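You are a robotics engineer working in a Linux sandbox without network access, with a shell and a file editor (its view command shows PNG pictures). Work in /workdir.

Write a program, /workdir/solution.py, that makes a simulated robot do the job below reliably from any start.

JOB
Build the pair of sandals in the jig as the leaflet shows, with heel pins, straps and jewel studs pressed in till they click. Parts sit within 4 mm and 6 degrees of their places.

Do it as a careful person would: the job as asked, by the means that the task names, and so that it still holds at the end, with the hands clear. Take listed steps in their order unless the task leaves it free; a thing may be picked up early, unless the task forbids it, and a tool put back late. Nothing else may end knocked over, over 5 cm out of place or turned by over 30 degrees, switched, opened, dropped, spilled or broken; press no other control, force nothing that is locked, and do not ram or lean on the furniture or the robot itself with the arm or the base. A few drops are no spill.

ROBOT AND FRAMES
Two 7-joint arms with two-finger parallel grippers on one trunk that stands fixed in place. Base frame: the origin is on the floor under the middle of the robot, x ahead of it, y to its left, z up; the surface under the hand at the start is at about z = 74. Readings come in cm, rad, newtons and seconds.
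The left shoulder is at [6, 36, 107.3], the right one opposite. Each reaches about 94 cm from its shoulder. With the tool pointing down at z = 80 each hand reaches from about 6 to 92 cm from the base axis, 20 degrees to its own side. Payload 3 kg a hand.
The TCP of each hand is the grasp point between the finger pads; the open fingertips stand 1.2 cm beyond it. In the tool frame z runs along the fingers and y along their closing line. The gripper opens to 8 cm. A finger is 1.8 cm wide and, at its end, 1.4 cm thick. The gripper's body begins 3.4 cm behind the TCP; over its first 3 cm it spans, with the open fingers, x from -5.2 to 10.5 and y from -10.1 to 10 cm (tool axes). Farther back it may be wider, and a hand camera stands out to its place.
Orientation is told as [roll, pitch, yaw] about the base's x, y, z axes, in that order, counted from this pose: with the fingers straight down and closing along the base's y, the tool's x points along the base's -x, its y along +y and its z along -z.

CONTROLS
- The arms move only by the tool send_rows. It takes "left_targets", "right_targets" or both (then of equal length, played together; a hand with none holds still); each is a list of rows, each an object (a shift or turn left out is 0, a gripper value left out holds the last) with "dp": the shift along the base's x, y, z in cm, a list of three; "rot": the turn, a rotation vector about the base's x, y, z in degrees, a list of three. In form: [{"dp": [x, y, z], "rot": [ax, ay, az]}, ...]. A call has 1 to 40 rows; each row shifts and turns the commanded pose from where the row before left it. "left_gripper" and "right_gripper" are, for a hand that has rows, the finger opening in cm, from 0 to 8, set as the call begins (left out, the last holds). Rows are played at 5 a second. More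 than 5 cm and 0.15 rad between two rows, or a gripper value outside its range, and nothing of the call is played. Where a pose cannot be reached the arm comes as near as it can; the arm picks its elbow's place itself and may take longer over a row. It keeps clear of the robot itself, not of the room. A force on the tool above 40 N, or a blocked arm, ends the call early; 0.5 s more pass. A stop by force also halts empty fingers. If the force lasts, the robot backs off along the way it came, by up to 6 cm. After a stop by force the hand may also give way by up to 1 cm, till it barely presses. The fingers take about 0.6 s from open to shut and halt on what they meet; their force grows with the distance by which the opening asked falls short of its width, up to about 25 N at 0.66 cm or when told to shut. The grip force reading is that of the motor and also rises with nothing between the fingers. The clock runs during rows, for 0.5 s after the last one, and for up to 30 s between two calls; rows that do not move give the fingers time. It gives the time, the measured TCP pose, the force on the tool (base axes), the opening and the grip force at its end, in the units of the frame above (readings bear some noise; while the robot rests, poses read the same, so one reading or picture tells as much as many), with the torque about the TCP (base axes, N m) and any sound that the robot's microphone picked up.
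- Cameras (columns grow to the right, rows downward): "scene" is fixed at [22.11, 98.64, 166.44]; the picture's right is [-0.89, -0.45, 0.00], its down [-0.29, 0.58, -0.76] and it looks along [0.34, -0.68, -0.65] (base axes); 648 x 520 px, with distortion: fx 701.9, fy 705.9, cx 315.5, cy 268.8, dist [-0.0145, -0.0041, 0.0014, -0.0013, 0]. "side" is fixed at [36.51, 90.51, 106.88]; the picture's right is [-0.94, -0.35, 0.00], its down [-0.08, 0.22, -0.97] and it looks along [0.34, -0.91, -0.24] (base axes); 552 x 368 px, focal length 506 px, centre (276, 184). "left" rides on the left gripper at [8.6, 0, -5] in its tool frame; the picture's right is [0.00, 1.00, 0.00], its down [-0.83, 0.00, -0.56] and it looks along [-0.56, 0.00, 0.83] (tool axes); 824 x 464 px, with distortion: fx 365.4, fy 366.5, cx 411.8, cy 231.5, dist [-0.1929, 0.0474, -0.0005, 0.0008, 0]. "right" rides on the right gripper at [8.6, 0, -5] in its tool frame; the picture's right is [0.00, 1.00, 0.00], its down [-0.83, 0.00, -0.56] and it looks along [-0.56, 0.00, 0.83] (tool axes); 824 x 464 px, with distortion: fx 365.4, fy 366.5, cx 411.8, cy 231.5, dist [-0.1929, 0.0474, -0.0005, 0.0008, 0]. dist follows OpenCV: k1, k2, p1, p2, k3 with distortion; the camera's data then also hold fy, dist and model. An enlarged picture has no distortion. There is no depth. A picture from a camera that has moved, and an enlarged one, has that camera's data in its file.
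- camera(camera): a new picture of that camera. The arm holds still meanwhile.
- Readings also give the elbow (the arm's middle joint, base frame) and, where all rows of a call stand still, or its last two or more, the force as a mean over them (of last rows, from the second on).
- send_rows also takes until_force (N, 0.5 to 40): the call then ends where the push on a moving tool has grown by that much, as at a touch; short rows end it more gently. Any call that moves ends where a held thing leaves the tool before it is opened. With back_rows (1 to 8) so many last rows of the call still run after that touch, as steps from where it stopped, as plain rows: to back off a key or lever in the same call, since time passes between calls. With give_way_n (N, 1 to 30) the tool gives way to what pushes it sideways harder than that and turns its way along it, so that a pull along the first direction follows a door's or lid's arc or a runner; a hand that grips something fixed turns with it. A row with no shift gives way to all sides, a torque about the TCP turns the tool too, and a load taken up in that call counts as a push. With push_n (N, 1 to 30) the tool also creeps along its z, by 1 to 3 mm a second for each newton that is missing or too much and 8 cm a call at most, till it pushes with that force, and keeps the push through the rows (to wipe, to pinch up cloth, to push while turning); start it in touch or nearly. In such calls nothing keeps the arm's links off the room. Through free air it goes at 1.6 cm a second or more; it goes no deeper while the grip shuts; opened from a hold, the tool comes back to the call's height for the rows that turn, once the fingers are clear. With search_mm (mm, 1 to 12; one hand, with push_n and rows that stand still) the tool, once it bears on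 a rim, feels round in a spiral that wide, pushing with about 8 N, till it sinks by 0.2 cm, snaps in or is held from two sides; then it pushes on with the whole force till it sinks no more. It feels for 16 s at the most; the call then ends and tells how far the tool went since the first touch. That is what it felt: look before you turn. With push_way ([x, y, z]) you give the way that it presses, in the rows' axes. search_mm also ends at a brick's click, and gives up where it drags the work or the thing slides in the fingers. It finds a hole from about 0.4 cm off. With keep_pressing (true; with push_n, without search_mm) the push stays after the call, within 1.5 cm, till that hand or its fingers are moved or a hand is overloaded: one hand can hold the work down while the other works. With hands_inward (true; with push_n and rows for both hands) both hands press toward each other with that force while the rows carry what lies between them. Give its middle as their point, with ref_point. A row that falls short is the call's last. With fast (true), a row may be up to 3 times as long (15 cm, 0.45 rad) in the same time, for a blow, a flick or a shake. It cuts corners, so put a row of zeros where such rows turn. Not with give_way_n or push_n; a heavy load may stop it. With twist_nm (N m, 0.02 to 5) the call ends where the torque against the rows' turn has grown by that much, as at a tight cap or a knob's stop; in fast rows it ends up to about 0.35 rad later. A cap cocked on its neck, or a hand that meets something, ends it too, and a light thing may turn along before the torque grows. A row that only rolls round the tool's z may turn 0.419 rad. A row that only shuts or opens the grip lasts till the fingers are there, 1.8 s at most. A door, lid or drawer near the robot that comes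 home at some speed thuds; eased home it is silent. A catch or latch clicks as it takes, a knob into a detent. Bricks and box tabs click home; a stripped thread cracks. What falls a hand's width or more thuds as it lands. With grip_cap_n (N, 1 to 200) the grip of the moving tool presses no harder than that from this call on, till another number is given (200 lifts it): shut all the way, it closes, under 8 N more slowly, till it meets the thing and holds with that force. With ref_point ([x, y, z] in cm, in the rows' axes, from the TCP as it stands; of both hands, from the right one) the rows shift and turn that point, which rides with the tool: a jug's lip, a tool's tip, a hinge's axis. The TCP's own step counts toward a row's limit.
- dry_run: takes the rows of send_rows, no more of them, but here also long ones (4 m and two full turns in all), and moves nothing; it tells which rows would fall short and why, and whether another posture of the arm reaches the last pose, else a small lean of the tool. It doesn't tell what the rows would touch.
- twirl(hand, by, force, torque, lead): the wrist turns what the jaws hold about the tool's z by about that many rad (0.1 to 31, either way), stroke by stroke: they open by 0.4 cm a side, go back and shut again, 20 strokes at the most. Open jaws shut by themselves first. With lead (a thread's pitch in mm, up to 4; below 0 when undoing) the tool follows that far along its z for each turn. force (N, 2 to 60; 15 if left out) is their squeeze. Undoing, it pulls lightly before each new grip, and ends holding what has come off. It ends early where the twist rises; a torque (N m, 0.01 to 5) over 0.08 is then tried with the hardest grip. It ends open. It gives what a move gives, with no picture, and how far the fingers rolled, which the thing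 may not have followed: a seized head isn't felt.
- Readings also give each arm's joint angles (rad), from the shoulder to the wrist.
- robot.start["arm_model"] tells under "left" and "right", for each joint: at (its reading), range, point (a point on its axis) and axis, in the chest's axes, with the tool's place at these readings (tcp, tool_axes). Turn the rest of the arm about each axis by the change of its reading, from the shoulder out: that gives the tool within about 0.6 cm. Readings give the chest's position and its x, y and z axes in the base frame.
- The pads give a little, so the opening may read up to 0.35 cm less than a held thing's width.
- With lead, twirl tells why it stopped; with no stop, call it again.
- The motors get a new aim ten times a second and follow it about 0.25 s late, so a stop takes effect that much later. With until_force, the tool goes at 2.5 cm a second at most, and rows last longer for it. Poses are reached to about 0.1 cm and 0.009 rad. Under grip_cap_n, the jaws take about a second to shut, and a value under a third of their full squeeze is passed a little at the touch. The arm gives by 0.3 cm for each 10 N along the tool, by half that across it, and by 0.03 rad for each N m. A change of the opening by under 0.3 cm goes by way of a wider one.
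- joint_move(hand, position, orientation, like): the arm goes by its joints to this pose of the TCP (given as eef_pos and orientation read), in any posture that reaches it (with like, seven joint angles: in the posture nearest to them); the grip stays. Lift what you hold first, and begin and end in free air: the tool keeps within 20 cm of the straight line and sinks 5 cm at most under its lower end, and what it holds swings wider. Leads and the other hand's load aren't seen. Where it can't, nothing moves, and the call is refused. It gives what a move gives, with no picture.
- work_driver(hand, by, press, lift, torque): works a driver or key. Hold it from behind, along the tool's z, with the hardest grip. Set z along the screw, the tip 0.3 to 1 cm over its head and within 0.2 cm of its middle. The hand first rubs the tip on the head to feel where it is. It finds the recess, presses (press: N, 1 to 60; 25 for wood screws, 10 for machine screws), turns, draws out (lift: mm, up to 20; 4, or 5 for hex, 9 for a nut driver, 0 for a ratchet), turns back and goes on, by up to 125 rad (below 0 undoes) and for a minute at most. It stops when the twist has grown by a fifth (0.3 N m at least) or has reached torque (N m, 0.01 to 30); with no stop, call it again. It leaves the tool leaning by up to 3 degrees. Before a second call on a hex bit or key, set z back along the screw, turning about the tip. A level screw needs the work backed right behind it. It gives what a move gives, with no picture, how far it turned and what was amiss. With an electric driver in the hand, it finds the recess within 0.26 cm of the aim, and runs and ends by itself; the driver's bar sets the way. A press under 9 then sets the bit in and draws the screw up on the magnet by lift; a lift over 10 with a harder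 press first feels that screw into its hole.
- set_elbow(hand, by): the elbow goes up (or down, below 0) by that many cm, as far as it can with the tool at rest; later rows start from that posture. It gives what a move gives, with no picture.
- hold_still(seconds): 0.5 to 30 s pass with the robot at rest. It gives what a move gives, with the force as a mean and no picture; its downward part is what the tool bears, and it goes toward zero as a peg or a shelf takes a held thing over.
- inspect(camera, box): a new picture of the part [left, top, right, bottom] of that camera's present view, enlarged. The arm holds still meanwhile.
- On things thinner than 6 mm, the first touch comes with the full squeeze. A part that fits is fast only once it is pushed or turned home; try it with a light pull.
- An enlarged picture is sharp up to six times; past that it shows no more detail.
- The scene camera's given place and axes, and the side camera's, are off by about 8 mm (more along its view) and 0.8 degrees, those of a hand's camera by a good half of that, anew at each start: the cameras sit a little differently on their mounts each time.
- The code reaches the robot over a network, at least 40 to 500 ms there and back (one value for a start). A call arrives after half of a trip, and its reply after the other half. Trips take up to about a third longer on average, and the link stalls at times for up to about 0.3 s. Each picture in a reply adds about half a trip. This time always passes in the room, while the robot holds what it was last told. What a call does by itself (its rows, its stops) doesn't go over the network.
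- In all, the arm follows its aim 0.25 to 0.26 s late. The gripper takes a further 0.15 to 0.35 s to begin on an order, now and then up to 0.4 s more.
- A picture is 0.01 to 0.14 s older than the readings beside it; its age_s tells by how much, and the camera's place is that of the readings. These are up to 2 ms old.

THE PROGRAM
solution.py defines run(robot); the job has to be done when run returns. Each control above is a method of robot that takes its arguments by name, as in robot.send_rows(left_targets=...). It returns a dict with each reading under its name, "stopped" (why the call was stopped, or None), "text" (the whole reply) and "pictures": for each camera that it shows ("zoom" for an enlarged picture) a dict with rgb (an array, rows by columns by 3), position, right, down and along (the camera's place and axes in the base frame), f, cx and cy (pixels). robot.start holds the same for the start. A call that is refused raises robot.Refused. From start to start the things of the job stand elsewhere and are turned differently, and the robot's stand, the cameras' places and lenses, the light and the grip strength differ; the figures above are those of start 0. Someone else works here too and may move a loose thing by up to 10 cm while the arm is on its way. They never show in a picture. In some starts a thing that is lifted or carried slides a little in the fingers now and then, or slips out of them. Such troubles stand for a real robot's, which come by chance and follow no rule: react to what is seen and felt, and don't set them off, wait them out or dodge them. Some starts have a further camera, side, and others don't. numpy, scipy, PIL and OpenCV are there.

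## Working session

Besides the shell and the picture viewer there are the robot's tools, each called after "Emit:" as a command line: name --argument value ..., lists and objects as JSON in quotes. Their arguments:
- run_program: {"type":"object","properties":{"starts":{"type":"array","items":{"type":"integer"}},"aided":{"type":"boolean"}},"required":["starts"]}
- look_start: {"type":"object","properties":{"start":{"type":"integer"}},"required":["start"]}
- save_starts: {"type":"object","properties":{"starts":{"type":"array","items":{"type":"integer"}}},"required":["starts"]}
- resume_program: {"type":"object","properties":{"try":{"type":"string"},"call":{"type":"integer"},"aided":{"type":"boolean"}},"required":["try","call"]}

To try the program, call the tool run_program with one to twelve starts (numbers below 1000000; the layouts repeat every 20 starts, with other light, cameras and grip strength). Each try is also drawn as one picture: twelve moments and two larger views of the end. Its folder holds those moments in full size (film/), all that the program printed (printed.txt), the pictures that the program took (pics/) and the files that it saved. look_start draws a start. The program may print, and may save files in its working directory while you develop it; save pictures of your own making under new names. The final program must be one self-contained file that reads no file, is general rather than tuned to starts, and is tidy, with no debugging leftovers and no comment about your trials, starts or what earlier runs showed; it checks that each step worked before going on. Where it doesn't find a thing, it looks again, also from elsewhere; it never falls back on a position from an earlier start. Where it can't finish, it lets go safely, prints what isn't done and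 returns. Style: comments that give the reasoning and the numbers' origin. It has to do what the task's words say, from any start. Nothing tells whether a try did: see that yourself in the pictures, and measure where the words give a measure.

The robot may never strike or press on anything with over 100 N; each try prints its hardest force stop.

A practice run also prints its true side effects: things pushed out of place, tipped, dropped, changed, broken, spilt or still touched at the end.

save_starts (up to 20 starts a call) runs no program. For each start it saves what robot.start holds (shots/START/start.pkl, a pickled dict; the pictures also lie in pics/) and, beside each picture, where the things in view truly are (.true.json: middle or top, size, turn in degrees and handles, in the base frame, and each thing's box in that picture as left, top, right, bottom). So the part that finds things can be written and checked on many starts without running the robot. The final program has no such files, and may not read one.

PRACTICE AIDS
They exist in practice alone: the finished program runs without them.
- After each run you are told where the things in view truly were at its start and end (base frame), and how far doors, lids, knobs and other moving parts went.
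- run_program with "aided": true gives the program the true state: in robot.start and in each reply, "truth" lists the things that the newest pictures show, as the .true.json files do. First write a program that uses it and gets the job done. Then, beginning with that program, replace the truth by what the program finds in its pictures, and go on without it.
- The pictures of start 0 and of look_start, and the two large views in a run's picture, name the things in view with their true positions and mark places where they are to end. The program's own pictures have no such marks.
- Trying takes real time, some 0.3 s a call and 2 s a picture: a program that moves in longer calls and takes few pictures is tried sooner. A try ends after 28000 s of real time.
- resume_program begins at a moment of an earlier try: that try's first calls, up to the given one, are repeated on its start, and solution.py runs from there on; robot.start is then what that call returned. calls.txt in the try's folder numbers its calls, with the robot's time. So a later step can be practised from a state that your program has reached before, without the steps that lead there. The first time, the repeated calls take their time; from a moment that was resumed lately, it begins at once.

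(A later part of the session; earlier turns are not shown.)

```bash
cd /workdir && cat src/d_search.py
```

```text
# ---------------------------------------------------------------- finding loose parts

HUES = ("black", "beige", "grey", "brown", "blue", "gold", "edge")
SEEN = 0.6      # the least score at which a part counts as seen; wrong readings score about 0.2 to 0.5
CLEAR = 0.76    # from this score on, no look-alike is to be feared
NARROWING = (0.8, 0.5, 0.3, 0.2, 0.12, 0.08)        # cm to each side of an edge in which a fit looks for it


class Ground:
    """Height of the highest thing at each spot of the table, in cells of 0.1 cm."""

    CELL, CORNER, SIZE = 0.1, np.array([-36.0, -72.0]), (920, 1440)

    def __init__(self, solids):
        self.heights, self.widened = np.zeros(self.SIZE, np.float32), {}
        layers = []
        for solid in solids:
            count = 1 if np.allclose(solid[0, :, :2], solid[-1, :, :2], atol=0.3) else 100
            rings = np.linspace(solid[0], solid[-1], count + 1)
            layers += [(upper[0, 2], lower) for lower, upper in zip(rings, rings[1:])]
        for height, outline in sorted(layers, key=lambda layer: layer[0]):
            cv2.fillConvexPoly(self.heights, self.cells(outline)[:, ::-1].astype(np.int32), float(height))

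    def bearing(self, parts):
        """This ground with parts lying on it."""
        other = copy.copy(self)
        other.heights, other.widened = self.heights.copy(), {}
        for part in parts:
            cloud = apply(part.at, part.shape.cloud)
            np.maximum.at(other.heights, tuple(self.cells(cloud).T), np.float32(cloud[:, 2]))
        return other

    def cells(self, points):
        return np.clip(((points[..., :2] - self.CORNER) / self.CELL + 0.5).astype(int), 0, np.array(self.SIZE) - 1)

    def at(self, points, within):
        """The greatest height within so many cm of each point, or the least if within is negative."""
        size = 2 * round(abs(within) / self.CELL) + 1
        if (within > 0, size) not in self.widened:
            disc = cv2.getStructuringElement(cv2.MORPH_ELLIPSE if size < 16 else cv2.MORPH_RECT, (size, size))
            self.widened[within > 0, size] = (cv2.dilate if within > 0 else cv2.erode)(self.heights, disc)
        cells = self.cells(points)
        return self.widened[within > 0, size][cells[..., 0], cells[..., 1]]


def spins(shape, degrees=15):
    """The turns about its own axis after which a part is the same."""
    return [pose(rotation=turn(Z, spin)) for spin in np.arange(0, 360, max(360 / shape.symmetry, degrees))]


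def twin(shape, at, like):
    """Of the poses in which a part looks the same, the one nearest to another pose."""
    if shape.symmetry == ROUND:
        return pose(at[:3, 3], align(like[:3, 2], at[:3, 2]) @ like[:3, :3])
    return max((at @ spin for spin in spins(shape)), key=lambda other: np.sum(other[:3, :3] * like[:3, :3]))


def stable(shape, down):
    """A part rests with this way down if tipping it 7 degrees to any side lifts its middle."""
    corners = shape.hull - shape.middle
    tipped = unit(down + 0.12 * ring(circle(0, 0, 1, 8), 0) @ align(Z, down).T)
    return (corners @ tipped.T).max(axis=0).min() > (corners @ down).max()


def stances(shape):
    """The ways in which a part can rest, as rotations from upright. Upright, as in a rack, comes first."""
    corners, downs = shape.hull - shape.middle, [-Z]
    for down in sorted(ConvexHull(corners).equations[:, :3], key=lambda d: (corners @ d).max()):
        if stable(shape, down):
            if shape.symmetry == ROUND:
                down = np.array([np.hypot(*down[:2]), 0, down[2]])
            twins = [down, down * [-1, -1, 1]][:shape.symmetry]
            if min(angle(other, downs).min() for other in twins) > (12 if shape.radius > 5 else 30):
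                downs.append(down)
    return [align(down, -Z) for down in downs]


class Template:
    """What the colour volume should hold round a part in one stance, measured from its anchor.

    Mostly the faces that look upward count: the steep ones of a shiny part mirror the bench. A fringe
    beside the part has to lack its colour, so that it doesn't match inside something larger. Polished
    steel may take on any colour, so there the upper edges count as much, and one of them is the anchor.
    """

    def __init__(self, shape, stance, count):
        skin = shape.skin @ stance.T
        hues = np.array([HUES.index(c) for c in shape.colours])[shape.skin_solid]
        up = (shape.skin_normal @ stance.T)[:, 2]
        weight = np.cumsum(np.maximum(up + 0.25, 0) ** 2)
        inner = np.searchsorted(weight, (np.arange(count) + 0.5) / count * weight[-1])
        around = (skin[inner][:, None] + ring(circle(0, 0, 0.9, 6), 0)).reshape(-1, 3)
        outer = np.nonzero(cKDTree(skin[:, :2]).query(around[:, :2])[0] > 0.55)[0]
        outer = outer[np.linspace(0, len(outer) - 1, count // 2).astype(int)]
        points, self.hues = np.r_[skin[inner], around[outer]], np.r_[hues[inner], hues[inner[outer // 6]]]
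        self.weights = np.float32([1 / count] * count + [-1 / count] * len(outer))
        self.hue = np.bincount(hues[inner]).argmax()
        if shape.polished:
            upper = shape.edge[shape.sharp & (np.maximum(shape.normal1 @ stance[2], shape.normal2 @ stance[2]) > 0.5)]
            upper = upper[np.linspace(0, len(upper) - 1, count).astype(int)] @ stance.T
            self.hue = HUES.index("edge")
            points, self.hues = np.r_[points, upper], np.r_[self.hues, [self.hue] * count]
            self.hues[count:count + len(outer)] = self.hue
            self.weights = np.r_[self.weights * np.repeat([0.3, 1], [count, len(outer)]), [0.7 / count] * count]
        own = points[(self.hues == self.hue) & (self.weights > 0)]
        anchor = own[np.linalg.norm(own - own.mean(axis=0), axis=1).argmin()]
        self.points, self.height, self.part = points - anchor, anchor[2] - skin[:, 2].min(), pose(-anchor, stance)


STANCES = {name: stances(shape) for name, shape in SHAPES.items()}
PROPPED = {"shank": [turn(Y, degrees) for degrees in (-32, 14, 28, 180, 142)]}      # it often leans on a rack
TEMPLATES = {name: [(Template(shape, s, 36), Template(shape, s, 140)) for s in STANCES[name] + PROPPED.get(name, [])]
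             for name, shape in SHAPES.items()}


class Volume:
    """For each colour and each spot over the table: 1 if all views show that colour there, -1 if all
    show bare bench. Another part's colour counts as 0, for that part may only stand in front, and so
    does whatever the bench or a known part accounts for."""

    CELL, SPARE = 0.35, 12      # spare layers below and above keep a template's points inside

    def __init__(self, views, low, high, bench, known):
        self.low = np.array([low[0], low[1], -self.SPARE * self.CELL])
        rows, columns = np.ceil((np.array(high) - low) / self.CELL).astype(int)
        heights = np.arange(0, 8.5, self.CELL)
        total = np.zeros((2, len(heights), rows, columns, 4), np.float32)
        for view in views:
            votes, tops = self.votes(view, bench, known)
            halves = [np.ascontiguousarray(half) for half in np.split(votes, 2, axis=2)]
            lens = np.array([[view.f, 0, view.cx], [0, view.f, view.cy], [0, 0, 3]]) / 3 @ view.pose[:3, :3].T
            for layer, height in enumerate(heights):
                plane = lens @ np.c_[Y * self.CELL, X * self.CELL, np.r_[low, height] - view.pose[:3, 3]]
                for sums, half in zip(total, halves):
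                    sums[layer] += cv2.warpPerspective(cv2.copyTo(half, np.uint8(tops < height + 0.5)), plane,
                                                       (columns, rows), flags=cv2.WARP_INVERSE_MAP | cv2.INTER_LINEAR)
        total = np.concatenate(np.moveaxis(total, -1, 1))
        self.values = np.zeros((len(HUES), len(heights) + 2 * self.SPARE, rows, columns), np.float32)
        self.values[:, :self.SPARE - 1] = -1
        self.values[:, self.SPARE:-self.SPARE] = total[:-1] / np.maximum(total[-1], 1.5 * 255)
        # Edges are thin, so they get a halo by which a rough guess can find them.
        self.values[-1] = (self.values[-1] + ndimage.maximum_filter(self.values[-1], (5, 3, 3))) / 2
        self.strides = np.array([columns, 1, rows * columns])

    def votes(self, view, bench, known):
        """For every third pixel the colours' chances and its worth, and the height of the fixed thing there."""
        scale = 0.8 * view.f / view.pose[2, 3]
        margin = int(0.5 * scale) + 3
        if view.votes is None:
            depths, clutter = view.depths(bench.triangles), view.depths(mesh(bench.clutter))
            rays = view.rays(np.moveaxis(np.indices(depths.shape)[::-1], 0, -1) * 3)
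            tops = view.pose[2, 3] + rays[..., 2] / (rays @ view.pose[:3, 2]) * depths
            # A far view is coarse, and the leaflets' drawings have every colour of the kit.
            plain = ~ndimage.binary_dilation((clutter <= depths) & (clutter < 500), iterations=2)
            worth = np.clip(-30 * rays[..., 2] / view.pose[2, 3], 0, 1.2) * (rays[..., 2] < -0.2) * plain * view.valid[::3, ::3]
            bare = np.float32(view.coat(("green", "jig", "wood")))
            steps = view.steps(scale, self.CELL) * 510 - 255
            steps[view.cover(list(BENCH.corners[np.unique(BENCH.ends[BENCH.sharp], axis=0)]) + MARKINGS, margin) & (steps > -40)] = -40
            coats = [view.coat((hue,)) - bare for hue in HUES[:-1]] + [steps, np.full_like(bare, 255)]
            view.votes = np.float32(np.stack([cv2.blur(c, (3, 3))[::3, ::3] * worth for c in coats], axis=-1)), tops
        votes = view.votes[0].copy()
        for part in known:
            cover = view.cover([apply(part.at, part.shape.hull)], margin)[::3, ::3]
            for hue in map(HUES.index, part.shape.paint + ("edge",)):
                votes[cover, hue] = np.minimum(votes[cover, hue], -0.15 * votes[cover, -1])
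        return votes, view.votes[1]

    def cells(self, offsets):
        return np.rint(offsets / self.CELL).astype(np.int32) @ self.strides

    def match(self, template, cells):
        return self.values.take(cells + template.hues * self.values[0].size, mode="clip") @ template.weights

    def seeds(self, hue, spacing):
        """The spot that has a colour most clearly, out of each small block that has it at all."""
        layer, row, column = np.nonzero(self.values[hue] > 0.25)
        spots = (np.c_[row, column, layer] * self.CELL + self.low)[np.argsort(-self.values[hue, layer, row, column])]
        return spots[np.unique(np.floor(spots / spacing) @ [1, 1e3, 1e6], return_index=True)[1]]

    def guesses(self, name, ground, most):
        """Likely poses of a part: every turn of every stance at every spot of its colour, then refined."""
        shape, rough = SHAPES[name], []
        for number, (coarse, fine) in enumerate(TEMPLATES[name]):
            spots = self.seeds(coarse.hue, 1.05 if shape.radius > 8 else 0.7)
            lowest, give = spots[:, 2] - coarse.height, 0.5 + 0.2 * shape.radius
            spots = spots[(lowest > -give) & (lowest < ground.at(spots, min(shape.radius, 6)) + give) & (ground.at(spots, 0) < 11)]
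            span = 360 / shape.symmetry if abs(coarse.part[2, 2]) > 0.99 else 360
            turns = Rotation.from_rotvec(np.outer(np.arange(0, span, min(30, 60 / shape.radius)), Z), degrees=True).as_matrix()
            cells = self.cells(spots - self.low)[:, None]
            scores = np.array([self.match(coarse, cells + self.cells(coarse.points @ t.T)) for t in turns])
            best = [np.unravel_index(flat, scores.shape) for flat in np.argsort(-scores.ravel())[:300]]
            rough += [(scores[t, s], pose(spots[s], turns[t]) @ fine.part, number) for t, s in best if scores[t, s] > 0.1]
        refined = [(*self.refine(shape, TEMPLATES[name][number][1], at), number)
                   for _, at, number in varied(shape, rough, 1.2, 3 * most)]
        return [at for score, at, _ in varied(shape, refined, 0.6, most) if score > 0.2]

    def refine(self, shape, template, at):
        """Climbs to the best match nearby: tries small moves at random and follows the best tenth."""
        at, random = at @ inverse(template.part), np.random.default_rng(0)
        for size in (1, 1, 0.8, 0.6, 0.45, 0.3):
            steps = random.normal(size=(90, 6)) * size * np.r_[0.3, 0.3, 0.3, [min(0.2, 0.9 / shape.radius)] * 3]
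            turns = Rotation.from_rotvec(steps[:, 3:]).as_matrix() @ at[:3, :3]
            points = template.points @ turns.transpose(0, 2, 1) + (at[:3, 3] + steps[:, :3])[:, None]
            scores = self.match(template, self.cells(points - self.low))
            best = np.argsort(-scores)[:8]
            at = twisted(at, steps[best].mean(axis=0), at[:3, 3])
        return scores[best].mean(), at @ template.part


def apart(shape, a, b):
    """How far a part's ends lie apart in two poses (b may be many); turns that look alike don't count."""
    ends = np.c_[shape.centre + np.r_[np.eye(3), -np.eye(3)] * shape.radius * 0.7, np.ones(6)].T
    ends = ends[:, 2::3] if shape.symmetry == ROUND else ends
    twins = [ends, ends * [[-1], [-1], [1], [1]]][:shape.symmetry]
    return np.min([np.linalg.norm(a @ ends - b @ other, axis=-2).mean(axis=-1) for other in twins], axis=0)


def varied(shape, guesses, distance, most):
    """The best of these (score, pose, stance) that lie apart from one another.

    Some places and stances match more easily than others, so each counts less once it has had a turn.
    """
    if not guesses:
        return []
    scores, poses, numbers = (np.array(column) for column in zip(*guesses))
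    middles, kept = (poses @ np.r_[shape.centre, 1])[:, :2], []
    while len(kept) < most and np.isfinite(scores.max()):
        best = scores.argmax()
        kept.append(guesses[best])
        near, alike = np.linalg.norm(middles - middles[best], axis=1) < 1 + shape.radius / 2, numbers == numbers[best]
        scores = np.where(apart(shape, poses[best], poses) > distance, scores - near * (0.05 + 0.06 * alike), -np.inf)
    return kept


def settled(name, at, ground):
    """The pose in which a part would rest on level ground, if it is within 25 degrees of one."""
    shape, down = SHAPES[name], -at[2, :3]
    downs = np.array([-stance[2] @ spin[:3, :3].T for stance in STANCES[name] for spin in spins(shape, 5)])
    nearest = downs[angle(downs, down).argmin()]
    if angle(nearest, down) > 25:
        return None
    middle = apply(at, shape.centre)
    at = pose(middle, align(at[:3, :3] @ nearest, -Z)) @ shifted(at, -middle)
    points = apply(at, shape.points)
    return shifted(at, -Z * np.clip((points[:, 2] - ground.at(points, 0)).min(), -0.6, 0.6))


def painted(shape, at, views, blockers):
    """The share of a part's visible, upward faces that the views show in the part's own colours."""
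    shown = weight = 0.0
    some = np.s_[::max(1, len(shape.skin) // 150)]
    normals = shape.skin_normal[some] @ at[:3, :3].T
    points = apply(at, shape.skin[some]) + 0.03 * normals
    for view in views:
        facing = dots(normals, unit(view.pose[:3, 3] - points))
        index = np.nonzero((facing > 0.2) & view.shows(points))[0]
        if len(index):
            index = index[~view.hides(points[index], np.concatenate([apply(at, shape.triangles), *blockers]))]
            worth = facing[index] * np.maximum(normals[index, 2] + 0.25, 0.1) ** 2
            shown += worth @ view.look_up(view.coat(shape.paint), view.project(points[index])) / 255
            weight += worth.sum()
    return shown / max(weight, 1e-6)


def best_views(shape, at, views, blockers, most):
    """The views that show most of a part, and largest."""
    points = apply(at, shape.skin[::max(1, len(shape.skin) // 24)]) + 0.15 * Z
    worth = []
    for view in views:
        shown = points[view.shows(points)]
        clear = (~view.hides(shown, np.concatenate(blockers))).sum() / len(points) if len(shown) else 0
        worth.append(clear ** 2 * min(view.f / np.linalg.norm(points[0] - view.pose[:3, 3]), 40) * (clear > 0.3))
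    return [views[i] for i in np.argsort(worth)[::-1][:most] if worth[i] > 0]


class Part:
    """One part of the kit where it was last seen, with the share of its outline that was found there."""

    def __init__(self, name, at, score=0, views=()):
        self.name, self.shape, self.at, self.score, self.views = name, SHAPES[name], at, score, list(views)
        self.fitted = self.examined = False
        self.laid = 0           # how often it has been laid aside
        self.failures = []      # the grips that went wrong on it

    def adopt(self, reading):
        self.name, self.shape, self.at, self.score, self.views = reading.name, reading.shape, reading.at, reading.score, reading.views

    def points(self):
        return apply(self.at, self.shape.points)

    def triangles(self):
        return apply(self.at, self.shape.triangles)

    def centre(self):
        return apply(self.at, self.shape.centre)

    def overlaps(self, other):
        """Whether one of the two takes up room of the other, as two readings of one thing do."""
        if np.linalg.norm(self.centre() - other.centre()) > self.shape.radius + other.shape.radius:
            return False
        a, b = self.points(), other.points()
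        return max((cKDTree(a).query(b)[0] < 0.3).mean(), (cKDTree(b).query(a)[0] < 0.3).mean()) > 0.17


def look_alikes(part, wanted):
    """Other readings of the same blob: the part turned end for end or over, and its sister part."""
    sisters = {"left": "right", "right": "left", "tall": "low", "low": "tall"}
    first, *rest = part.name.split()
    names = {part.name, " ".join([sisters.get(first, first)] + rest)}
    slope = turn(Y, np.degrees(np.arctan(-np.polyfit(*part.shape.skin[:, ::2].T, 1)[0])) * (part.shape.radius > 5))
    half_turns = [np.eye(3)] + [turn(axis, 180) for axis in slope.T][:1 if part.shape.symmetry > 1 else 3]
    slides = (0, -1.2, 1.2) if part.shape.polished else (0,)        # its long, straight edges fit at any of these
    return [(name, part.at @ pose(part.shape.middle + slide * slope[:, 0], half) @ pose(-SHAPES[name].middle))
            for name in sorted(names & set(wanted)) for half in half_turns for slide in slides]


class Bench:
    """What is known of the work place, in the bench's frame."""

    def __init__(self):
        self.parts, self.phantoms = [], []      # phantoms: finds that a closer look didn't bear out
        self.put_up(leaflet(-25, 25))

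    def put_up(self, stand):
        self.clutter = CLUTTER + [stand]
        self.triangles, self.bare = mesh(JIG + WOOD + self.clutter), Ground(JIG + STEEL + WOOD + self.clutter)
        self.solid = Ground(JIG + BOARDS + RESTS + self.clutter)        # less the holders, whose holes a part may stand in

    def find_leaflet(self, views):
        """The leaflet behind the jig isn't fixed to the racks; till it is found it is taken to be wider."""
        shape = Shape([leaflet(-21, 21)], colours=["grey"], step=0.5)
        known = slack((0.7, 0.7, 0.01), (0.01, 0.01, 2))
        at, score, _ = max((fit(shape, pose((0, y, 0)), views, (0.8, 0.5, 0.3, 0.2, 0.12), known, [mesh(WOOD)])
                            for y in np.arange(-4.8, 5, 1.2)), key=lambda found: found[1])
        if score > 0.45:
            self.put_up(apply(at, leaflet(-21.4, 21.4)))

    def missing(self):
        return list((collections.Counter(KIT) - collections.Counter(part.name for part in self.parts)).elements())

    def others(self, *parts):
        return [p for p in self.parts if p not in parts]

    def blockers(self, parts, near):
        """Triangles of the fixed things, and of those parts that are close enough to hide this point."""
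        return [self.triangles] + [p.triangles() for p in parts if np.linalg.norm(p.centre() - near) < p.shape.radius + 12]

    def judge(self, name, at, views, others, ground, tilt=15):
        """Fits a guess to the pictures. It scores less if it has the wrong colour, floats or sinks in."""
        shape = SHAPES[name]
        blockers = self.blockers(others, apply(at, shape.centre))
        views = best_views(shape, at, views, blockers, 4)
        if len(views) < 2:
            return Part(name, at, 0, views)
        at, edges, visible = fit(shape, at, views, NARROWING, slack(0.6, (tilt, tilt, 15)), blockers)
        points = apply(at, shape.points)
        floats, sinks = (points[:, 2] - ground.at(points, 0.3)).min(), (self.solid.at(points, -0.5) - points[:, 2]).max()
        rests = np.interp(max(floats, sinks), [0.25, 1], [1, 0.5])
        colour = np.interp(painted(shape, at, views, blockers), [0.2, 0.55], [0.9 if shape.polished else 0.5, 1])
        return Part(name, at, edges * rests * colour * np.interp(visible, [0.2, 0.6], [0.6, 1]), views)

    def best_reading(self, find, readings, views, others, ground):
        """Tries other readings of a find; one that rests on level ground is the likelier."""
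        scored = [(find.score, find)]
        for name, at in readings:
            level = settled(name, at, ground)
            tries = [(0.04, level, 0.3)] * (level is not None) + [(0, at, 15)] * bool(level is None or SHAPES[name].radius > 4)
            for bonus, start, tilt in tries:
                part = self.judge(name, start, views, others, ground, tilt)
                scored.append((part.score + bonus, part))
        return max(scored, key=lambda reading: reading[0])[1]

    def read_again(self, part, views, thorough=False):
        """A new reading of a known part; a thorough one also weighs its look-alikes."""
        others = self.others(part)
        ground, names = self.bare.bearing(others), self.missing() + [part.name]
        find = self.judge(part.name, part.at, views, others, ground)
        readings = look_alikes(find, names) if thorough else [(find.name, find.at)]
        return self.best_reading(find, readings, views, others, ground)

    def search(self, views, low, high):
        """Adds the missing parts that lie between two corners, the clearest first, and returns the doubtful finds.

        What is found is taken out of the colour volume, so that fainter things stand out in the next pass.
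        """
        def new(find):
            return find.name in self.missing() and not any(map(find.overlaps, self.parts)) and not any(
                p.name == find.name and apart(p.shape, p.at, find.at) < 1 for p in self.phantoms)

        explained, finds = None, []
        for needed, most in ((CLEAR, 2), (0.68, 5), (SEEN, 12)):
            wanted = self.missing()
            if wanted and explained != len(self.parts):
                explained, volume = len(self.parts), Volume(views, low, high, self, self.parts)
                ground = self.bare.bearing(self.parts)
            finds = [self.judge(name, at, views, self.parts, ground) for name in sorted(set(wanted))
                     for at in volume.guesses(name, ground, most + wanted.count(name))]
            finds.sort(key=lambda p: -p.score)
            for find in finds:
                if find.score > needed - 0.22 and new(find):
                    best = self.best_reading(find, look_alikes(find, self.missing()), views, self.parts, ground)
                    if best.score > needed and new(best):
                        self.parts.append(best)
        return list(filter(new, finds))
```

```bash
cd /workdir && cat src/e_arm.py src/f_plan.py
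```

```text
# ---------------------------------------------------------------- the hand's bulk

# Gripper body, the box on its back, the camera with its stalk, and the wrist.
BODY = [box(-2.1, 2.1, -10.2, 10.2, -10, -3.4), box(-5.2, -2.1, -1.7, 1.7, -8, -4.4),
        box(6.8, 10.6, -1.5, 1.5, -7.5, -3.2), box(2.1, 8, -1.5, 1.5, -11, -7), lathe(0, 0, [(5, -21), (5, -10)], 8)]
# The same as a few balls (x, y, z, radius), to keep the two hands apart. The last holds the wrist's links.
BALLS = np.array([[0, 0, -1, 4], [0, 6, -5, 6], [0, -6, -5, 6], [8.6, 0, -6, 4], [0, 0, -13, 7], [0, 0, -22, 13]])


def skin_of(solids, spacing):
    shape = Shape(solids, step=spacing)
    points = np.vstack([shape.hull, shape.edge, scatter(shape.triangles, 0.8 * spacing)[0]])
    return points[np.unique(np.floor(points / spacing * 1.5), axis=0, return_index=True)[1]]


PAD, BACKING, SHAFT = finger_solids(0)[:3]
PAD_POINTS = skin_of([np.concatenate([PAD[:, :2], BACKING[:, 2:]], axis=1)], 0.33)
SHAFT_POINTS, BODY_POINTS = skin_of([SHAFT], 0.55), skin_of(BODY, 1.6)


def placed(poses, points):
    """These points, given in each of many poses' own frames, in the outer frame."""
    return points @ poses[:, :3, :3].transpose(0, 2, 1) + poses[:, None, :3, 3]


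def headroom(ground, tools, openings, margin=0.0):
    """By how much each pose keeps the hand above the ground, with things taken as wider by a margin.

    The pads may come within 0.04 cm of what is under them; the coarser points of the rest need more room.
    """
    half = np.broadcast_to(openings, len(tools))[:, None] / 2 * tools[:, :3, 1]
    groups = [(points * [1, side, 1], side, wider, above) for side in (1, -1)
              for points, wider, above in ((PAD_POINTS, 0.1, 0.04), (SHAFT_POINTS, 0.1, 0.1 + margin / 2))]
    room = np.full(len(tools), np.inf)
    for points, side, wider, above in groups + [(BODY_POINTS, 0, 0.6, 0.3 + margin)]:
        moved = np.float32(tools)
        moved[:, :3, 3] += side * half
        for some in (np.s_[first:first + 300] for first in range(0, len(tools), 300)):
            spots = placed(moved[some], np.float32(points))
            room[some] = np.minimum(room[some], (spots[..., 2] - ground.at(spots, wider + margin)).min(axis=1) - above)
    return room


def hands_gap(tools, other):
    """The gap between a hand in each of these poses and the other hand."""
    distances = np.linalg.norm(placed(tools, BALLS[:, :3])[:, :, None] - apply(other, BALLS[:, :3]), axis=-1)
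    return (distances - BALLS[:, 3:] - BALLS[:, 3]).min(axis=(1, 2))


def divided(start, path, shift, degrees):
    """The poses along a path, at most so many cm and degrees apart."""
    poses = []
    for a, b in zip([start] + path, path):
        count = max(np.linalg.norm(b[:3, 3] - a[:3, 3]) / shift, np.degrees(np.linalg.norm(turn_between(a, b))) / degrees)
        poses += [blend(a, b, (i + 1) / np.ceil(count)) for i in range(int(np.ceil(count))) if count > 1e-4]
    return poses


def viewpoint(target, distance, heading, slant):
    """The tool's pose that has its camera look at a point, toward a heading and so far off the vertical.

    The point is kept 10 degrees above the picture's middle, well away from the fingers.
    """
    rotation = turn(Z, heading) @ turn(Y, 24 - slant) @ TOOL_DOWN
    sight = turn(Z, heading) @ turn(Y, -slant) @ -Z
    return pose(target - distance * sight - rotation @ CAMERA[:3, 3], rotation)


# ---------------------------------------------------------------- the arms

class Trouble(Exception):
    """A step didn't go as it should."""


class Dropped(Trouble):
    def __init__(self, arm):
        super().__init__(f"the {arm.load.part.name} slipped out of the {arm.hand} hand")
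        self.arm = arm


# What a hand holds: the part, its pose in the tool's frame, the number of the grip and the width between the pads.
Load = collections.namedtuple("Load", "part at number width")


class Link:
    """The robot and its latest readings."""

    def __init__(self, robot):
        self.robot, self.readings, self.heard = robot, robot.start, ""

    def play(self, rows, rest=1, **options):
        """Plays each hand's rows together, then some still ones, as the arms follow 0.25 s late."""
        count = max(len(own) for own in rows.values()) + rest
        for first in range(0, count, 40):
            padded = {hand + "_targets": (own + [{}] * (count - len(own)))[first:first + 40] for hand, own in rows.items()}
            self.readings = self.robot.send_rows(**padded, **options)
            self.heard += self.readings["text"]
            if self.readings["stopped"]:
                break
        return self.readings["stopped"]


class Arm:
    """One arm with its hand and camera. Poses are told in the bench's frame."""

    def __init__(self, link, hand, base):
        start = link.robot.start
        self.link, self.hand, self.base = link, hand, base
        self.mount, self.cast = np.eye(4), np.zeros(3)      # how its camera differs from the told one, and in colour
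        self.lens = {key: start["pictures"][hand][key] for key in ("f", "fy", "cx", "cy", "dist")}
        self.size = np.array(start["pictures"][hand]["rgb"].shape[1::-1])
        self.offsets, self.pictured = [], None
        self.eye = View(start["pictures"][hand])
        self.note(self.eye)
        self.load = None
        model, chest = start["arm_model"][hand], pose(start["chest position"], np.transpose(start["chest axes"]))
        self.home, self.limits = np.array(model["at"]), np.array(model["range"]).T
        self.limits[0, 3] = max(self.limits[0, 3], 0.5)       # the elbow is straight at about 0.47 rad
        self.pivots, self.axes = apply(chest, model["point"]), unit(model["axis"]) @ chest[:3, :3].T
        self.end = chest @ pose(model["tcp"], np.transpose(model["tool_axes"]))

    def read(self, name):
        return np.array(self.link.readings[f"{self.hand}_{name}"])

    def reading(self):
        return pose(self.read("eef_pos"), Rotation.from_euler("xyz", self.read("orientation")).as_matrix() @ TOOL_DOWN)

    def note(self, view):
        """The pictures' poses, on which all measuring rests, differ a little from the arm's own readings."""
        self.pictured = self.reading()
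        self.offsets.append(twist_between(self.pictured, view.told @ inverse(CAMERA), self.pictured[:3, 3]))

    def tool(self):
        """The tool's pose. The readings bear some noise; a picture taken since the last move has none."""
        reading = self.reading()
        offset = self.offsets[-1] if np.allclose(reading, self.pictured) else np.median(self.offsets[-15:], axis=0)
        return inverse(self.base) @ twisted(reading, offset, reading[:3, 3])

    def fingers(self):
        return apply(self.tool(), mesh(finger_solids(self.read("opening"))))

    def triangles(self):
        return np.concatenate([self.fingers(), apply(self.tool(), mesh(BODY))])

    def look(self, points=None, margin=1.0):
        """A picture, enlarged round these points if there are any."""
        if points is None:
            picture = self.link.robot.camera(camera=self.hand)["pictures"][self.hand]
        else:
            picture = self.link.robot.inspect(camera=self.hand, box=self.frame(points, margin))["pictures"]["zoom"]
        view = View(picture, self.hand, self.mount, self.cast)
        self.note(view)
        view.pose = inverse(self.base) @ view.pose
        view.screens = view.local(self.fingers())
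        return view

    def would_see(self, tool, points, blockers):
        """The share of these points that the camera would see from a pose of the tool."""
        self.eye.pose = tool @ CAMERA
        return 1 - self.eye.hides(points, blockers).mean()

    def frame(self, points, margin):
        """The box in the camera's own picture that holds these points; it is no smaller than stays sharp."""
        local = apply(inverse(self.tool() @ CAMERA @ self.mount), points)
        flat = np.clip(local[:, :2] / np.maximum(local[:, 2:], 1), -1.2, 1.2)
        square, (k1, k2, *_) = (flat ** 2).sum(axis=1, keepdims=True), self.lens["dist"]
        pixels = flat * (1 + k1 * square + k2 * square ** 2) * self.lens["f"] + [self.lens["cx"], self.lens["cy"]]
        half = np.ptp(pixels, axis=0) / 2 + margin * self.lens["f"] / max(np.median(local[:, 2]), 5)
        half = self.size * np.clip((half / self.size).max(), 1 / 12, 1 / 2)
        middle = np.clip((pixels.min(axis=0) + pixels.max(axis=0)) / 2, half, self.size - half)
        return [int(value) for value in np.r_[middle - half, middle + half]]

    def forward(self, joints):
        """For rows of joint angles: the tool's poses, and the joints' points and axes, in the base frame."""
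        rotation, shift = np.tile(np.eye(3), (len(joints), 1, 1)), np.zeros((len(joints), 3))
        pivots, axes = [], []
        for pivot, axis, change in zip(self.pivots, self.axes, (joints - self.home).T):
            pivots.append(rotation @ pivot + shift)
            axes.append(rotation @ axis)
            rotation = rotation @ Rotation.from_rotvec(np.outer(change, axis)).as_matrix()
            shift = pivots[-1] - rotation @ pivot
        tools = np.tile(np.eye(4), (len(joints), 1, 1))
        tools[:, :3, :3], tools[:, :3, 3] = rotation @ self.end[:3, :3], rotation @ self.end[:3, 3] + shift
        return tools, np.stack(pivots, axis=1), np.stack(axes, axis=1)

    def solve(self, tools):
        """Joint angles for many poses (damped least squares from the start's posture), and each one's strain.

        The strain grows as a joint nears its limit or the hand crosses to the other side. It is infinite
        where the pose is out of reach.
        """
        goals, (low, high) = self.base @ tools, self.limits
        joints = np.tile(self.home, (len(goals), 1))
        stiffness = np.array([1, 1, 0.5, 1, 0.7, 1, 3])     # the last joint is to do the turning about the tool
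        for step in range(16):
            reached, pivots, axes = self.forward(joints)
            errors = np.c_[(goals - reached)[:, :3, 3] / 30,
                           Rotation.from_matrix(goals[:, :3, :3] @ reached[:, :3, :3].transpose(0, 2, 1)).as_rotvec()]
            slopes = np.concatenate([np.cross(axes, reached[:, None, :3, 3] - pivots) / 30, axes], axis=2) * stiffness[:, None]
            normal = slopes.transpose(0, 2, 1) @ slopes + np.eye(6) * (0.1 if step < 5 else 0.002)
            change = (slopes @ np.linalg.solve(normal, errors[..., None]))[..., 0] * stiffness
            change[:, :6] *= np.minimum(1, 0.5 / np.maximum(np.abs(change[:, :6]).max(axis=1, keepdims=True), 1e-9))
            joints = joints + change
            joints[:, :6] = np.clip(joints[:, :6], low[:6], high[:6])
        middle = (low[6] + high[6]) / 2
        joints[:, 6] = (joints[:, 6] - middle + np.pi) % (2 * np.pi) + middle - np.pi
        spare = np.minimum(joints - low, high - joints)
        strain = 8 * (np.maximum(0.5 - spare, 0) ** 2).sum(axis=1) + 0.3 * joints[:, 4] ** 2
        strain += (np.maximum(-SIDE[self.hand] * goals[:, 1, 3], 0) / 25) ** 2
        return joints, np.where((np.abs(errors).max(axis=1) < 0.005) & (spare.min(axis=1) > 0.08), strain, np.inf)

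    def rows(self, poses):
        """Rows that lead from the present pose through these."""
        turned = self.base[:3, :3]
        return [{"dp": (turned @ (b - a)[:3, 3]).tolist(), "rot": np.degrees(turned @ turn_between(a, b)).tolist()}
                for a, b in zip([self.tool()] + poses, poses)]

    def can_follow(self, path):
        return "every row is in reach" in self.link.robot.dry_run(**{self.hand + "_targets": self.rows(path)})["text"]

    def follow(self, path, shift=4.5, opening=None, **options):
        """Moves along a path, so many cm a row; tells why it was stopped, if it was."""
        if opening is not None:
            options[self.hand + "_gripper"] = float(np.clip(opening, 0, 8))
        stopped = self.link.play({self.hand: self.rows(divided(self.tool(), path, shift, 8))}, **options)
        if self.load and self.read("opening") < self.load.width / 2 - 0.1:
            raise Dropped(self)
        return stopped

    def move(self, path, shift=4.5, opening=None, **options):
        """The same through free air, where the hand has to arrive."""
        stopped = self.follow(path, shift, opening, **options)
        if stopped or self.misses(path[-1]) > 0.6:
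            raise Trouble(f"the {self.hand} hand didn't arrive ({stopped or 'out of reach'})")

    def misses(self, goal):
        """How far the hand is from a pose; a turn counts by its effect 8 cm away."""
        here = self.tool()
        return max(np.linalg.norm((goal - here)[:3, 3]), 8 * np.linalg.norm(turn_between(here, goal)))

    def settle(self, goal):
        """Takes out what a move leaves of an error, up to 0.1 cm and 0.009 rad."""
        for _ in range(2):
            if self.misses(goal) > 0.06:
                self.follow([goal])

    def route(self, goal, ground, other=None, start=None):
        """The lowest clear way to a pose: up, across and down, and round the leaflet or the other hand.

        The hand turns as it would if the joints moved evenly, so that none of them runs into its limit.
        """
        here = self.tool() if start is None else start
        joints = self.solve(np.array([here, goal]))[0]
        turns = [here] + [inverse(self.base) @ t for t in self.forward(np.linspace(*joints, 4)[1:3])[0]] + [goal]
        if np.abs(joints[1] - joints[0])[4:].max() < 1.5:
            turns = [here, goal]
        for height, limit in itertools.product((0, 8, 11, 14, 18, 22, 27), (99, 22)):
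            lifted = [shifted(end, Z * max(height - end[2, 3], 0)) for end in (here, goal)]
            ends = [end[:3, 3] - X * max(end[0, 3] - limit, 0) for end in lifted]
            across = [pose(p, t[:3, :3]) for p, t in zip(np.linspace(*ends, len(turns)), turns)]
            poses = np.array([lifted[0]] + divided(lifted[0], across + lifted[1:], 1.5, 6))
            room = min(headroom(ground, poses, opening, 1.2).min() for opening in (2, 8))
            if self.load:
                points = placed(poses, apply(self.load.at, self.load.part.shape.points[::3]))
                room = min(room, (points[..., 2] - ground.at(points, 2.5)).min())
            if room > 1.2 and (other is None or hands_gap(np.r_[poses, [goal]], other).min() > 1.5):
                return [lifted[0]] + across + [lifted[1], goal]
        return None


# ---------------------------------------------------------------- ways to hold a part

def on_arch(x, height, y=0):
    return np.array([x, y, arch_height(x) + height])


def plate_pinches(side, thickness, inset):
    middle = thickness / 2
    return [(on_arch(1.7, middle), Y, 5.57 - 2 * inset, 0), (on_arch(0.2, middle), Y, 5.54 - 2 * inset, 0.5),
            (on_arch(6.2, middle, 0.52 * side), turn(Z, 4 * side) @ Y, 5.4 - 2 * inset, 2.5)] + [
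        (on_arch(x, middle, y * side), Z, thickness, 2) for x, y in ((-2.1, 0), (13.8, 3.1), (13.8, -3.1))]


def strap_pinches(name):
    arch, band = ARCH[name], BAND[name]
    shoulders = [((0, side * (y - 0.1), z), X, band, 1.2) for y, z in (arch[1:4] + arch[2:] - [0, 0.15]) / 2 for side in (1, -1)]
    return [((0, 0, arch[1, 1]), Y, 2 * arch[1, 0], 0), ((0, 0, arch[-1, 1] - 0.13), X, band, 0.5),
            ((band / 2 - 0.5, 0, arch[-1, 1] - 0.13), Z, 0.25, 1.5)] + shoulders


# Pairs of faces or edges that lie opposite each other: the point between them, the closing line, the
# width, and a cost that is higher where the hold is less sure.
PINCHES = {
    "heel tip": [((0, 0, 0.3), Y, 3.6, 0.2), ((0, 0, 0.46), Y, 3.6, 0.7), ((-0.3, 0, 0.3), X, 4.0, 0),
                 ((-0.3, 0, 0.46), X, 4.0, 0.5), ((0, 0, 1.25), X, 3.0, 0.6), ((0, 1.15, 0.3), Z, 0.6, 2)],
    "heel": [((0, 0, 3.3), Y, 5.11, 0.2), ((-0.35, 0, 3.3), X, 4.72, 0), ((0, 0, 0.9), Y, 4.0, 2), ((0, 1.2, 1.7), Z, 3.4, 2)],
    "left sole": plate_pinches(1, 0.6, 0), "right sole": plate_pinches(-1, 0.6, 0),
    "left footbed": plate_pinches(1, 0.5, 0.05), "right footbed": plate_pinches(-1, 0.5, 0.05),
    "shank": [(on_arch(x, 0.08), Y, 1.5, cost) for x, cost in ((1.8, 0), (0, 0.3), (4.9, 1), (7.2, 1.2))] + [
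        (on_arch(x, 0.08, y), axis, 0.16, 1.2) for x, axis in ((-0.8, Z), (4.9, turn(Y, 32) @ Z), (7.2, turn(Y, 32) @ Z))
        for y in (-0.2, 0.2)],
    "pin": [((0, 0, 0.16), Y, 3.38, 0), ((0, 0, -1.9), Y, 0.5, 0.8), ((0, 0, -3.2), Y, 0.5, 1.2), ((1.2, 0, 0.21), Z, 0.42, 1.2)],
    "tall strap": strap_pinches("tall strap"), "low strap": strap_pinches("low strap"),
    "stud": [((0, 0, 0.3), Y, 2.0, 0), ((0, 0, -0.35), Y, 0.44, 1.5), ((0, 0, 0.22), Z, 1.61, 2)],
}
# Where on the pad a pinch may lie (tool x, z), with its cost: the grooves cross at z = 0.38, the pad ends at 1.25.
PAD_SPOTS = ((0, 0.38, 0), (0, 0.75, 0.1), (0, 0.95, 0.25), (0, 1.1, 0.55), (0.5, 0.9, 0.7), (-0.5, 0.9, 0.7))
# Left between a pad and the part on the way in: a few times the error of the part's measured place, or less where
# there is no room. The hand comes in along its fingers for the last few cm.
GAP, TIGHT, RUN_IN = 0.5, 0.22, 2.5

Hold = collections.namedtuple("Hold", "cost arm number grip width opening tool joints")
Plan = collections.namedtuple("Plan", "cost pick put meeting")


def inside(solids, points, margin):
    """Which points lie in one of these convex solids, or within a margin of it."""
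    hit = np.zeros(points.shape[:-1], bool)
    for solid in solids:
        corners = solid.reshape(-1, 3)
        near = ((points > corners.min(axis=0) - margin) & (points < corners.max(axis=0) + margin)).all(axis=-1)
        planes = ConvexHull(corners).equations
        hit[near] |= (points[near] @ planes[:, :3].T + planes[:, 3]).max(axis=1) < margin
    return hit


class Grips:
    """All the ways to hold one kind of part: each pinch from every side from which the hand gets at it."""

    def __init__(self, name):
        self.shape, found = SHAPES[name], []
        for point, axis, width, cost in PINCHES[name]:
            first = -Z if abs(axis[2]) < 0.5 else unit(np.cross(axis, Y))
            flips = (1, -1) if self.shape.symmetry == 1 or point[1] or axis[2] else (1,)       # else a spin does the same
            tools, costs = [], []
            for degrees, flip, (x, z, extra) in itertools.product(range(0, 360, 9), flips, PAD_SPOTS):
                along = turn(axis, degrees) @ first
                rotation = np.c_[np.cross(flip * axis, along), flip * axis, along]
                tools.append(pose(point - rotation @ [x, 0, z], rotation))
                costs.append(cost + extra + 0.15 * (degrees % 90 > 0))
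            points = placed(np.linalg.inv(tools), self.shape.points[::1 + len(self.shape.points) // 700])
            blocked = inside(finger_solids(width + 0.2), points, 0) | inside(BODY, points, 0.25)
            for back in (0, 1, RUN_IN):
                blocked |= inside(finger_solids(min(width + 2 * GAP, 8)), points + back * Z, 0.15)
            found += [(tool, width, c) for tool, c, hit in zip(tools, costs, blocked.any(axis=1)) if not hit]
        self.tools, self.widths, self.costs = (np.array(column) for column in zip(*found))

    def holds(self, at, ground, arms, lifts=(0,), among=None, upright=1.0):
        """For each arm and grip, the cheapest way to have the hand on a part in this pose.

        The part may be held up to a lift above that pose. A leaning hand costs more, by the factor
        upright, and so does a tight spot.
        """
        if self.shape.symmetry == ROUND:       # so that one of the spins has the closing line level
            at = at @ pose(rotation=turn(Z, np.degrees(np.arctan2(at[2, 1], at[2, 0])) * (abs(at[2, 2]) < 0.999)))
        among = np.arange(len(self.tools)) if among is None else among
        parts = np.array([at @ spin for spin in spins(self.shape, 30 if abs(at[2, 2]) > 0.95 else 15)])
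        tools, numbers = (parts[:, None] @ self.tools[among]).reshape(-1, 4, 4), np.tile(among, len(parts))
        lean, roll = angle(tools[:, :3, 2], -Z), np.abs(90 - angle(tools[:, :3, 1], Z))
        costs, room = upright * ((lean / 45) ** 2 + (roll / 25) ** 2), np.where((lean < 66) & (roll < 40), np.inf, -np.inf)
        for gap, back in ((TIGHT, 0), (0, 0), (TIGHT, RUN_IN / 2), (TIGHT, RUN_IN)):
            left = room >= -max(lifts)
            tools, numbers, costs = tools[left], numbers[left], costs[left]
            room = np.minimum(room[left], headroom(ground, tools @ pose(-back * Z), self.widths[numbers] + 2 * gap))
        lift = np.r_[lifts, 0][np.searchsorted(lifts, -room)]
        tools[:, 2, 3] += lift
        wide = np.minimum(self.widths[numbers] + 2 * GAP, 8)
        tight = np.minimum(headroom(ground, tools, wide, 0.2), headroom(ground, tools @ pose(-1.5 * Z), wide, 0.2)) < -0.01
        openings = np.where(tight, self.widths[numbers] + 2 * TIGHT, wide)
        costs += 0.8 * tight + 0.3 * (headroom(ground, tools, wide, 1.2) < -0.01) + 0.5 * (lift - lifts[0]) / max(*lifts, 0.1)
        costs[room < -max(lifts)] = np.inf
        result = {}
        for arm in arms if len(tools) else []:
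            joints, strain = arm.solve(tools)
            total = costs + strain
            for i in np.argsort(-total):
                if np.isfinite(total[i]):
                    n = numbers[i]
                    result[arm, n] = Hold(total[i], arm, n, self.tools[n], self.widths[n], openings[i], tools[i], joints[i])
        return result

    def cheapest(self, holds, arm, most):
        """An arm's cheapest holds; of grips that differ only in the spot on the pad, two are enough."""
        kept = []
        for hold in sorted((h for h in holds.values() if h.arm is arm), key=lambda h: h.cost + self.costs[h.number]):
            alike = [k for k in kept if np.allclose(k.grip[:3, :3], hold.grip[:3, :3]) and np.abs(k.grip - hold.grip).max() < 0.8]
            kept += [hold] * (len(alike) < 2)
            if len(kept) == most:
                break
        return kept

    def plans(self, picks, puts):
        """Plans in which one hand does it all; the less its wrist has to turn, the better."""
        return [Plan(self.costs[pick.number] + pick.cost + put.cost + 0.1 * abs(pick.joints[6] - put.joints[6])
                     + 0.05 * abs(pick.joints[6] - pick.arm.read("joint angles")[6]), pick, put, None)
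                for key, pick in picks.items() for put in [puts.get(key)] if put]

    def handovers(self, picks, puts, giver, taker, ground):
        """Plans in which one hand picks the part up and the other takes it over in the air."""
        takes = [(put, spin @ put.grip) for put in self.cheapest(puts, taker, 24) for spin in spins(self.shape, 45)]
        pairs = [(self.costs[pick.number] + pick.cost + self.costs[put.number] + put.cost
                  + (1 + pick.grip[:3, 2] @ grip[:3, 2]) / 2, pick, put._replace(grip=grip))
                 for pick in self.cheapest(picks, giver, 60) for put, grip in takes]
        plans = []
        for cost, pick, put in sorted(pairs, key=lambda pair: pair[0]):
            if len(plans) < 8 and hands_fit(pick, put):
                strain, meeting = best_meeting(pick, put, ground)
                plans += [Plan(cost + strain, pick, put, meeting)] * bool(np.isfinite(strain))
        return plans


grips_of = functools.lru_cache(None)(Grips)


def hands_fit(one, other):
    """Whether two hands can be on one part at once, open and come away."""
    relative = inverse(one.grip) @ other.grip
    if one.grip[:3, 2] @ other.grip[:3, 2] > 0.2 or inside(BODY, apply(relative, BODY_POINTS), 1.5).any():
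        return False
    finger = np.r_[PAD_POINTS, SHAFT_POINTS]
    for own, others in ((0, GAP), (0, 0), (GAP, 0)):
        fingers = apply(relative, np.vstack([(finger + (other.width / 2 + others) * Y) * [1, side, 1] for side in (1, -1)]))
        solids = finger_solids(one.width + 2 * own)
        for away in (np.zeros(3), 1.5 * (Z if own else -relative[:3, 2])):
            if inside(solids, fingers + away, 0.25).any() or inside(BODY, fingers + away, 0.8).any():
                return False
    return not inside(solids, apply(relative, BODY_POINTS), 0.8).any()


def best_meeting(one, other, ground):
    """The part's pose, low over the free strip before the jig, that strains the two arms least."""
    turns = Rotation.random(700, random_state=0).as_matrix()
    meetings = np.array([pose((-7, 0, height), rotation) for rotation in turns for height in (13, 19)])
    strain = 0.03 * meetings[:, 2, 3]
    for hold in (one, other):       # each hand comes from its own side, and not from below
        along = (meetings @ hold.grip)[:, :3, 2]
        fine = (along[:, 2] < 0.25) & (along[:, 1] * SIDE[hold.arm.hand] < 0.2) & (along[:, 0] > -0.4)
        meetings, strain = meetings[fine], strain[fine]
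    for hold in (one, other) * (len(meetings) > 0):
        tools = meetings @ hold.grip
        strain = strain + hold.arm.solve(tools)[1] + 0.5 * (1 + tools[:, 2, 2])
        strain[np.minimum(headroom(ground, tools, 8, 1.5), headroom(ground, tools @ pose(-10 * Z), 8, 1.5)) < 1] = np.inf
    return min(zip(strain, meetings), key=lambda found: found[0], default=(np.inf, None))


# ---------------------------------------------------------------- where the parts belong

Step = collections.namedtuple("Step", "name support offset entry guide lifts")
# The leaflet's order. offset: the part's place on its support. entry: how far above it the two first touch.
# guide: how much deeper it has to go to be surely in its holes. lifts: from how high it may be let go, where the
# fingers can't go all the way.
STEPS = [
    Step("heel tip", None, (0, 0, 0), 0.3, 0.2, (0, 0.1, 0.18)),
    Step("heel", "heel tip", (0, 0, 0.6), 1.2, 0.9, (0,)),
    Step("{} sole", "heel", (0, 0, 3.4), 1.03, 0.7, (0, 0.2)),
    Step("shank", "{} sole", (0, 0, 0.4), 0.63, 0.3, (0.2, 0.3, 0.4)),
    Step("{} footbed", "{} sole", (0, 0, 0.6), 0.45, 0.25, (0, 0.1, 0.2)),
    Step("pin", "{} footbed", (0, 0, 0.5), 4.73, 2.0, (0, 0.5, 1, 2, 2.8)),
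    Step("tall strap", "{} footbed", (SLOTS["tall strap"][0], 0, -3.5), 0.92, 0.4, (0, 0.2)),
    Step("low strap", "{} footbed", (SLOTS["low strap"][0], 0, -3.5), 0.92, 0.4, (0, 0.2)),
    Step("stud", "tall strap", (0, 0, 4.6), 0.58, 0.2, (0, 0.1)),
]
SNAPS = ("pin", "tall strap", "low strap", "stud")


class Seat:
    """The place of one part in one sandal, and the part that has been put there."""

    def __init__(self, step, side, seats):
        self.name, self.side, self.step, self.part = step.name.format(side), side, step, None
        self.jig = pose()       # how the nest looks shifted from close by
        self.support = next((s for s in seats if s.side == side and s.name == str(step.support).format(side)), None)
        self.nominal = (self.support.nominal if self.support else pose((0, NEST * SIDE[side], JIG_TOP))) @ pose(step.offset)

    def __str__(self):
        return f"{self.name} of the {self.side} sandal"

    def pose(self):
        """Level and at its own height, but shifted and turned with its support as that really lies."""
        if not self.support:
            return self.jig @ self.nominal
        x, y, _ = apply(self.support.part.at, self.step.offset)
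        heading = twin(self.support.part.shape, self.support.part.at, self.nominal)[:, 0]
        if self.name.endswith("sole"):         # the toe goes between the jig's stops, 13 cm ahead
            heading = (13, self.nominal[1, 3] - y)
        return pose((x, y, self.nominal[2, 3]), turn(Z, np.degrees(np.arctan2(heading[1], heading[0]))))


# ---------------------------------------------------------------- laying a part aside

STRIP = [(x, y) for x in (-9, -13) for y in (17, 24, 31, 38, 10, -17)]      # bare table before the left rack
BARE_TABLE, TABLE_EDGE = Ground([]), -20
SPARE = 3       # cm kept free round a part that is laid there, for the fingers that will fetch it


def table_stances(part):
    """How a part may be laid down, with a cost: as nearly upright as it will rest, or as it lies now."""
    resting = STANCES[part.name][0 if stable(part.shape, -Z) else 1:]
    best = max(resting, key=lambda stance: stance[2, 2])
    same = max(resting, key=lambda stance: max((spin[:3, :3] @ stance[2]) @ part.at[2, :3] for spin in spins(part.shape)))
    return [(0, best)] + [(3, same)] * (same is not best)


def lying(shape, stance, heading, x, y):
    """The pose of a part that rests on the table in a stance, with its middle over a spot."""
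    rotation = turn(Z, heading) @ stance
    middle = rotation @ shape.centre
    return pose((x - middle[0], y - middle[1], -(shape.hull @ rotation[2]).min()), rotation)


def table_holds(part, ground, arm, among):
    """For each of these grips, the cheapest way for an arm to lay a part on the bare table.

    It is best laid with its toe end, or a pin with its point, away from the robot, as it will be fetched.
    """
    grips, result = grips_of(part.name), {}
    for (extra, stance), heading in itertools.product(table_stances(part), range(-150, 181, 30)):
        for number, (x, y) in enumerate(STRIP):
            at = lying(part.shape, stance, heading, x, y * SIDE[arm.hand])
            points = apply(at, part.shape.points)
            if points[:, 0].min() > TABLE_EDGE + 2 and ground.at(points, SPARE).max() == 0:
                ahead = -at[:3, 2] if part.shape.symmetry == ROUND else at[:3, 0]
                cost = extra + 0.4 * (1 - ahead[0]) * (1 + 2 * (part.name == "pin")) + 0.02 * number
                for key, hold in grips.holds(at, ground, [arm], (0, 0.1, 0.25), among).items():
                    if key not in result or hold.cost + cost < result[key].cost:
                        result[key] = hold._replace(cost=hold.cost + cost)
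                break
    return result
```

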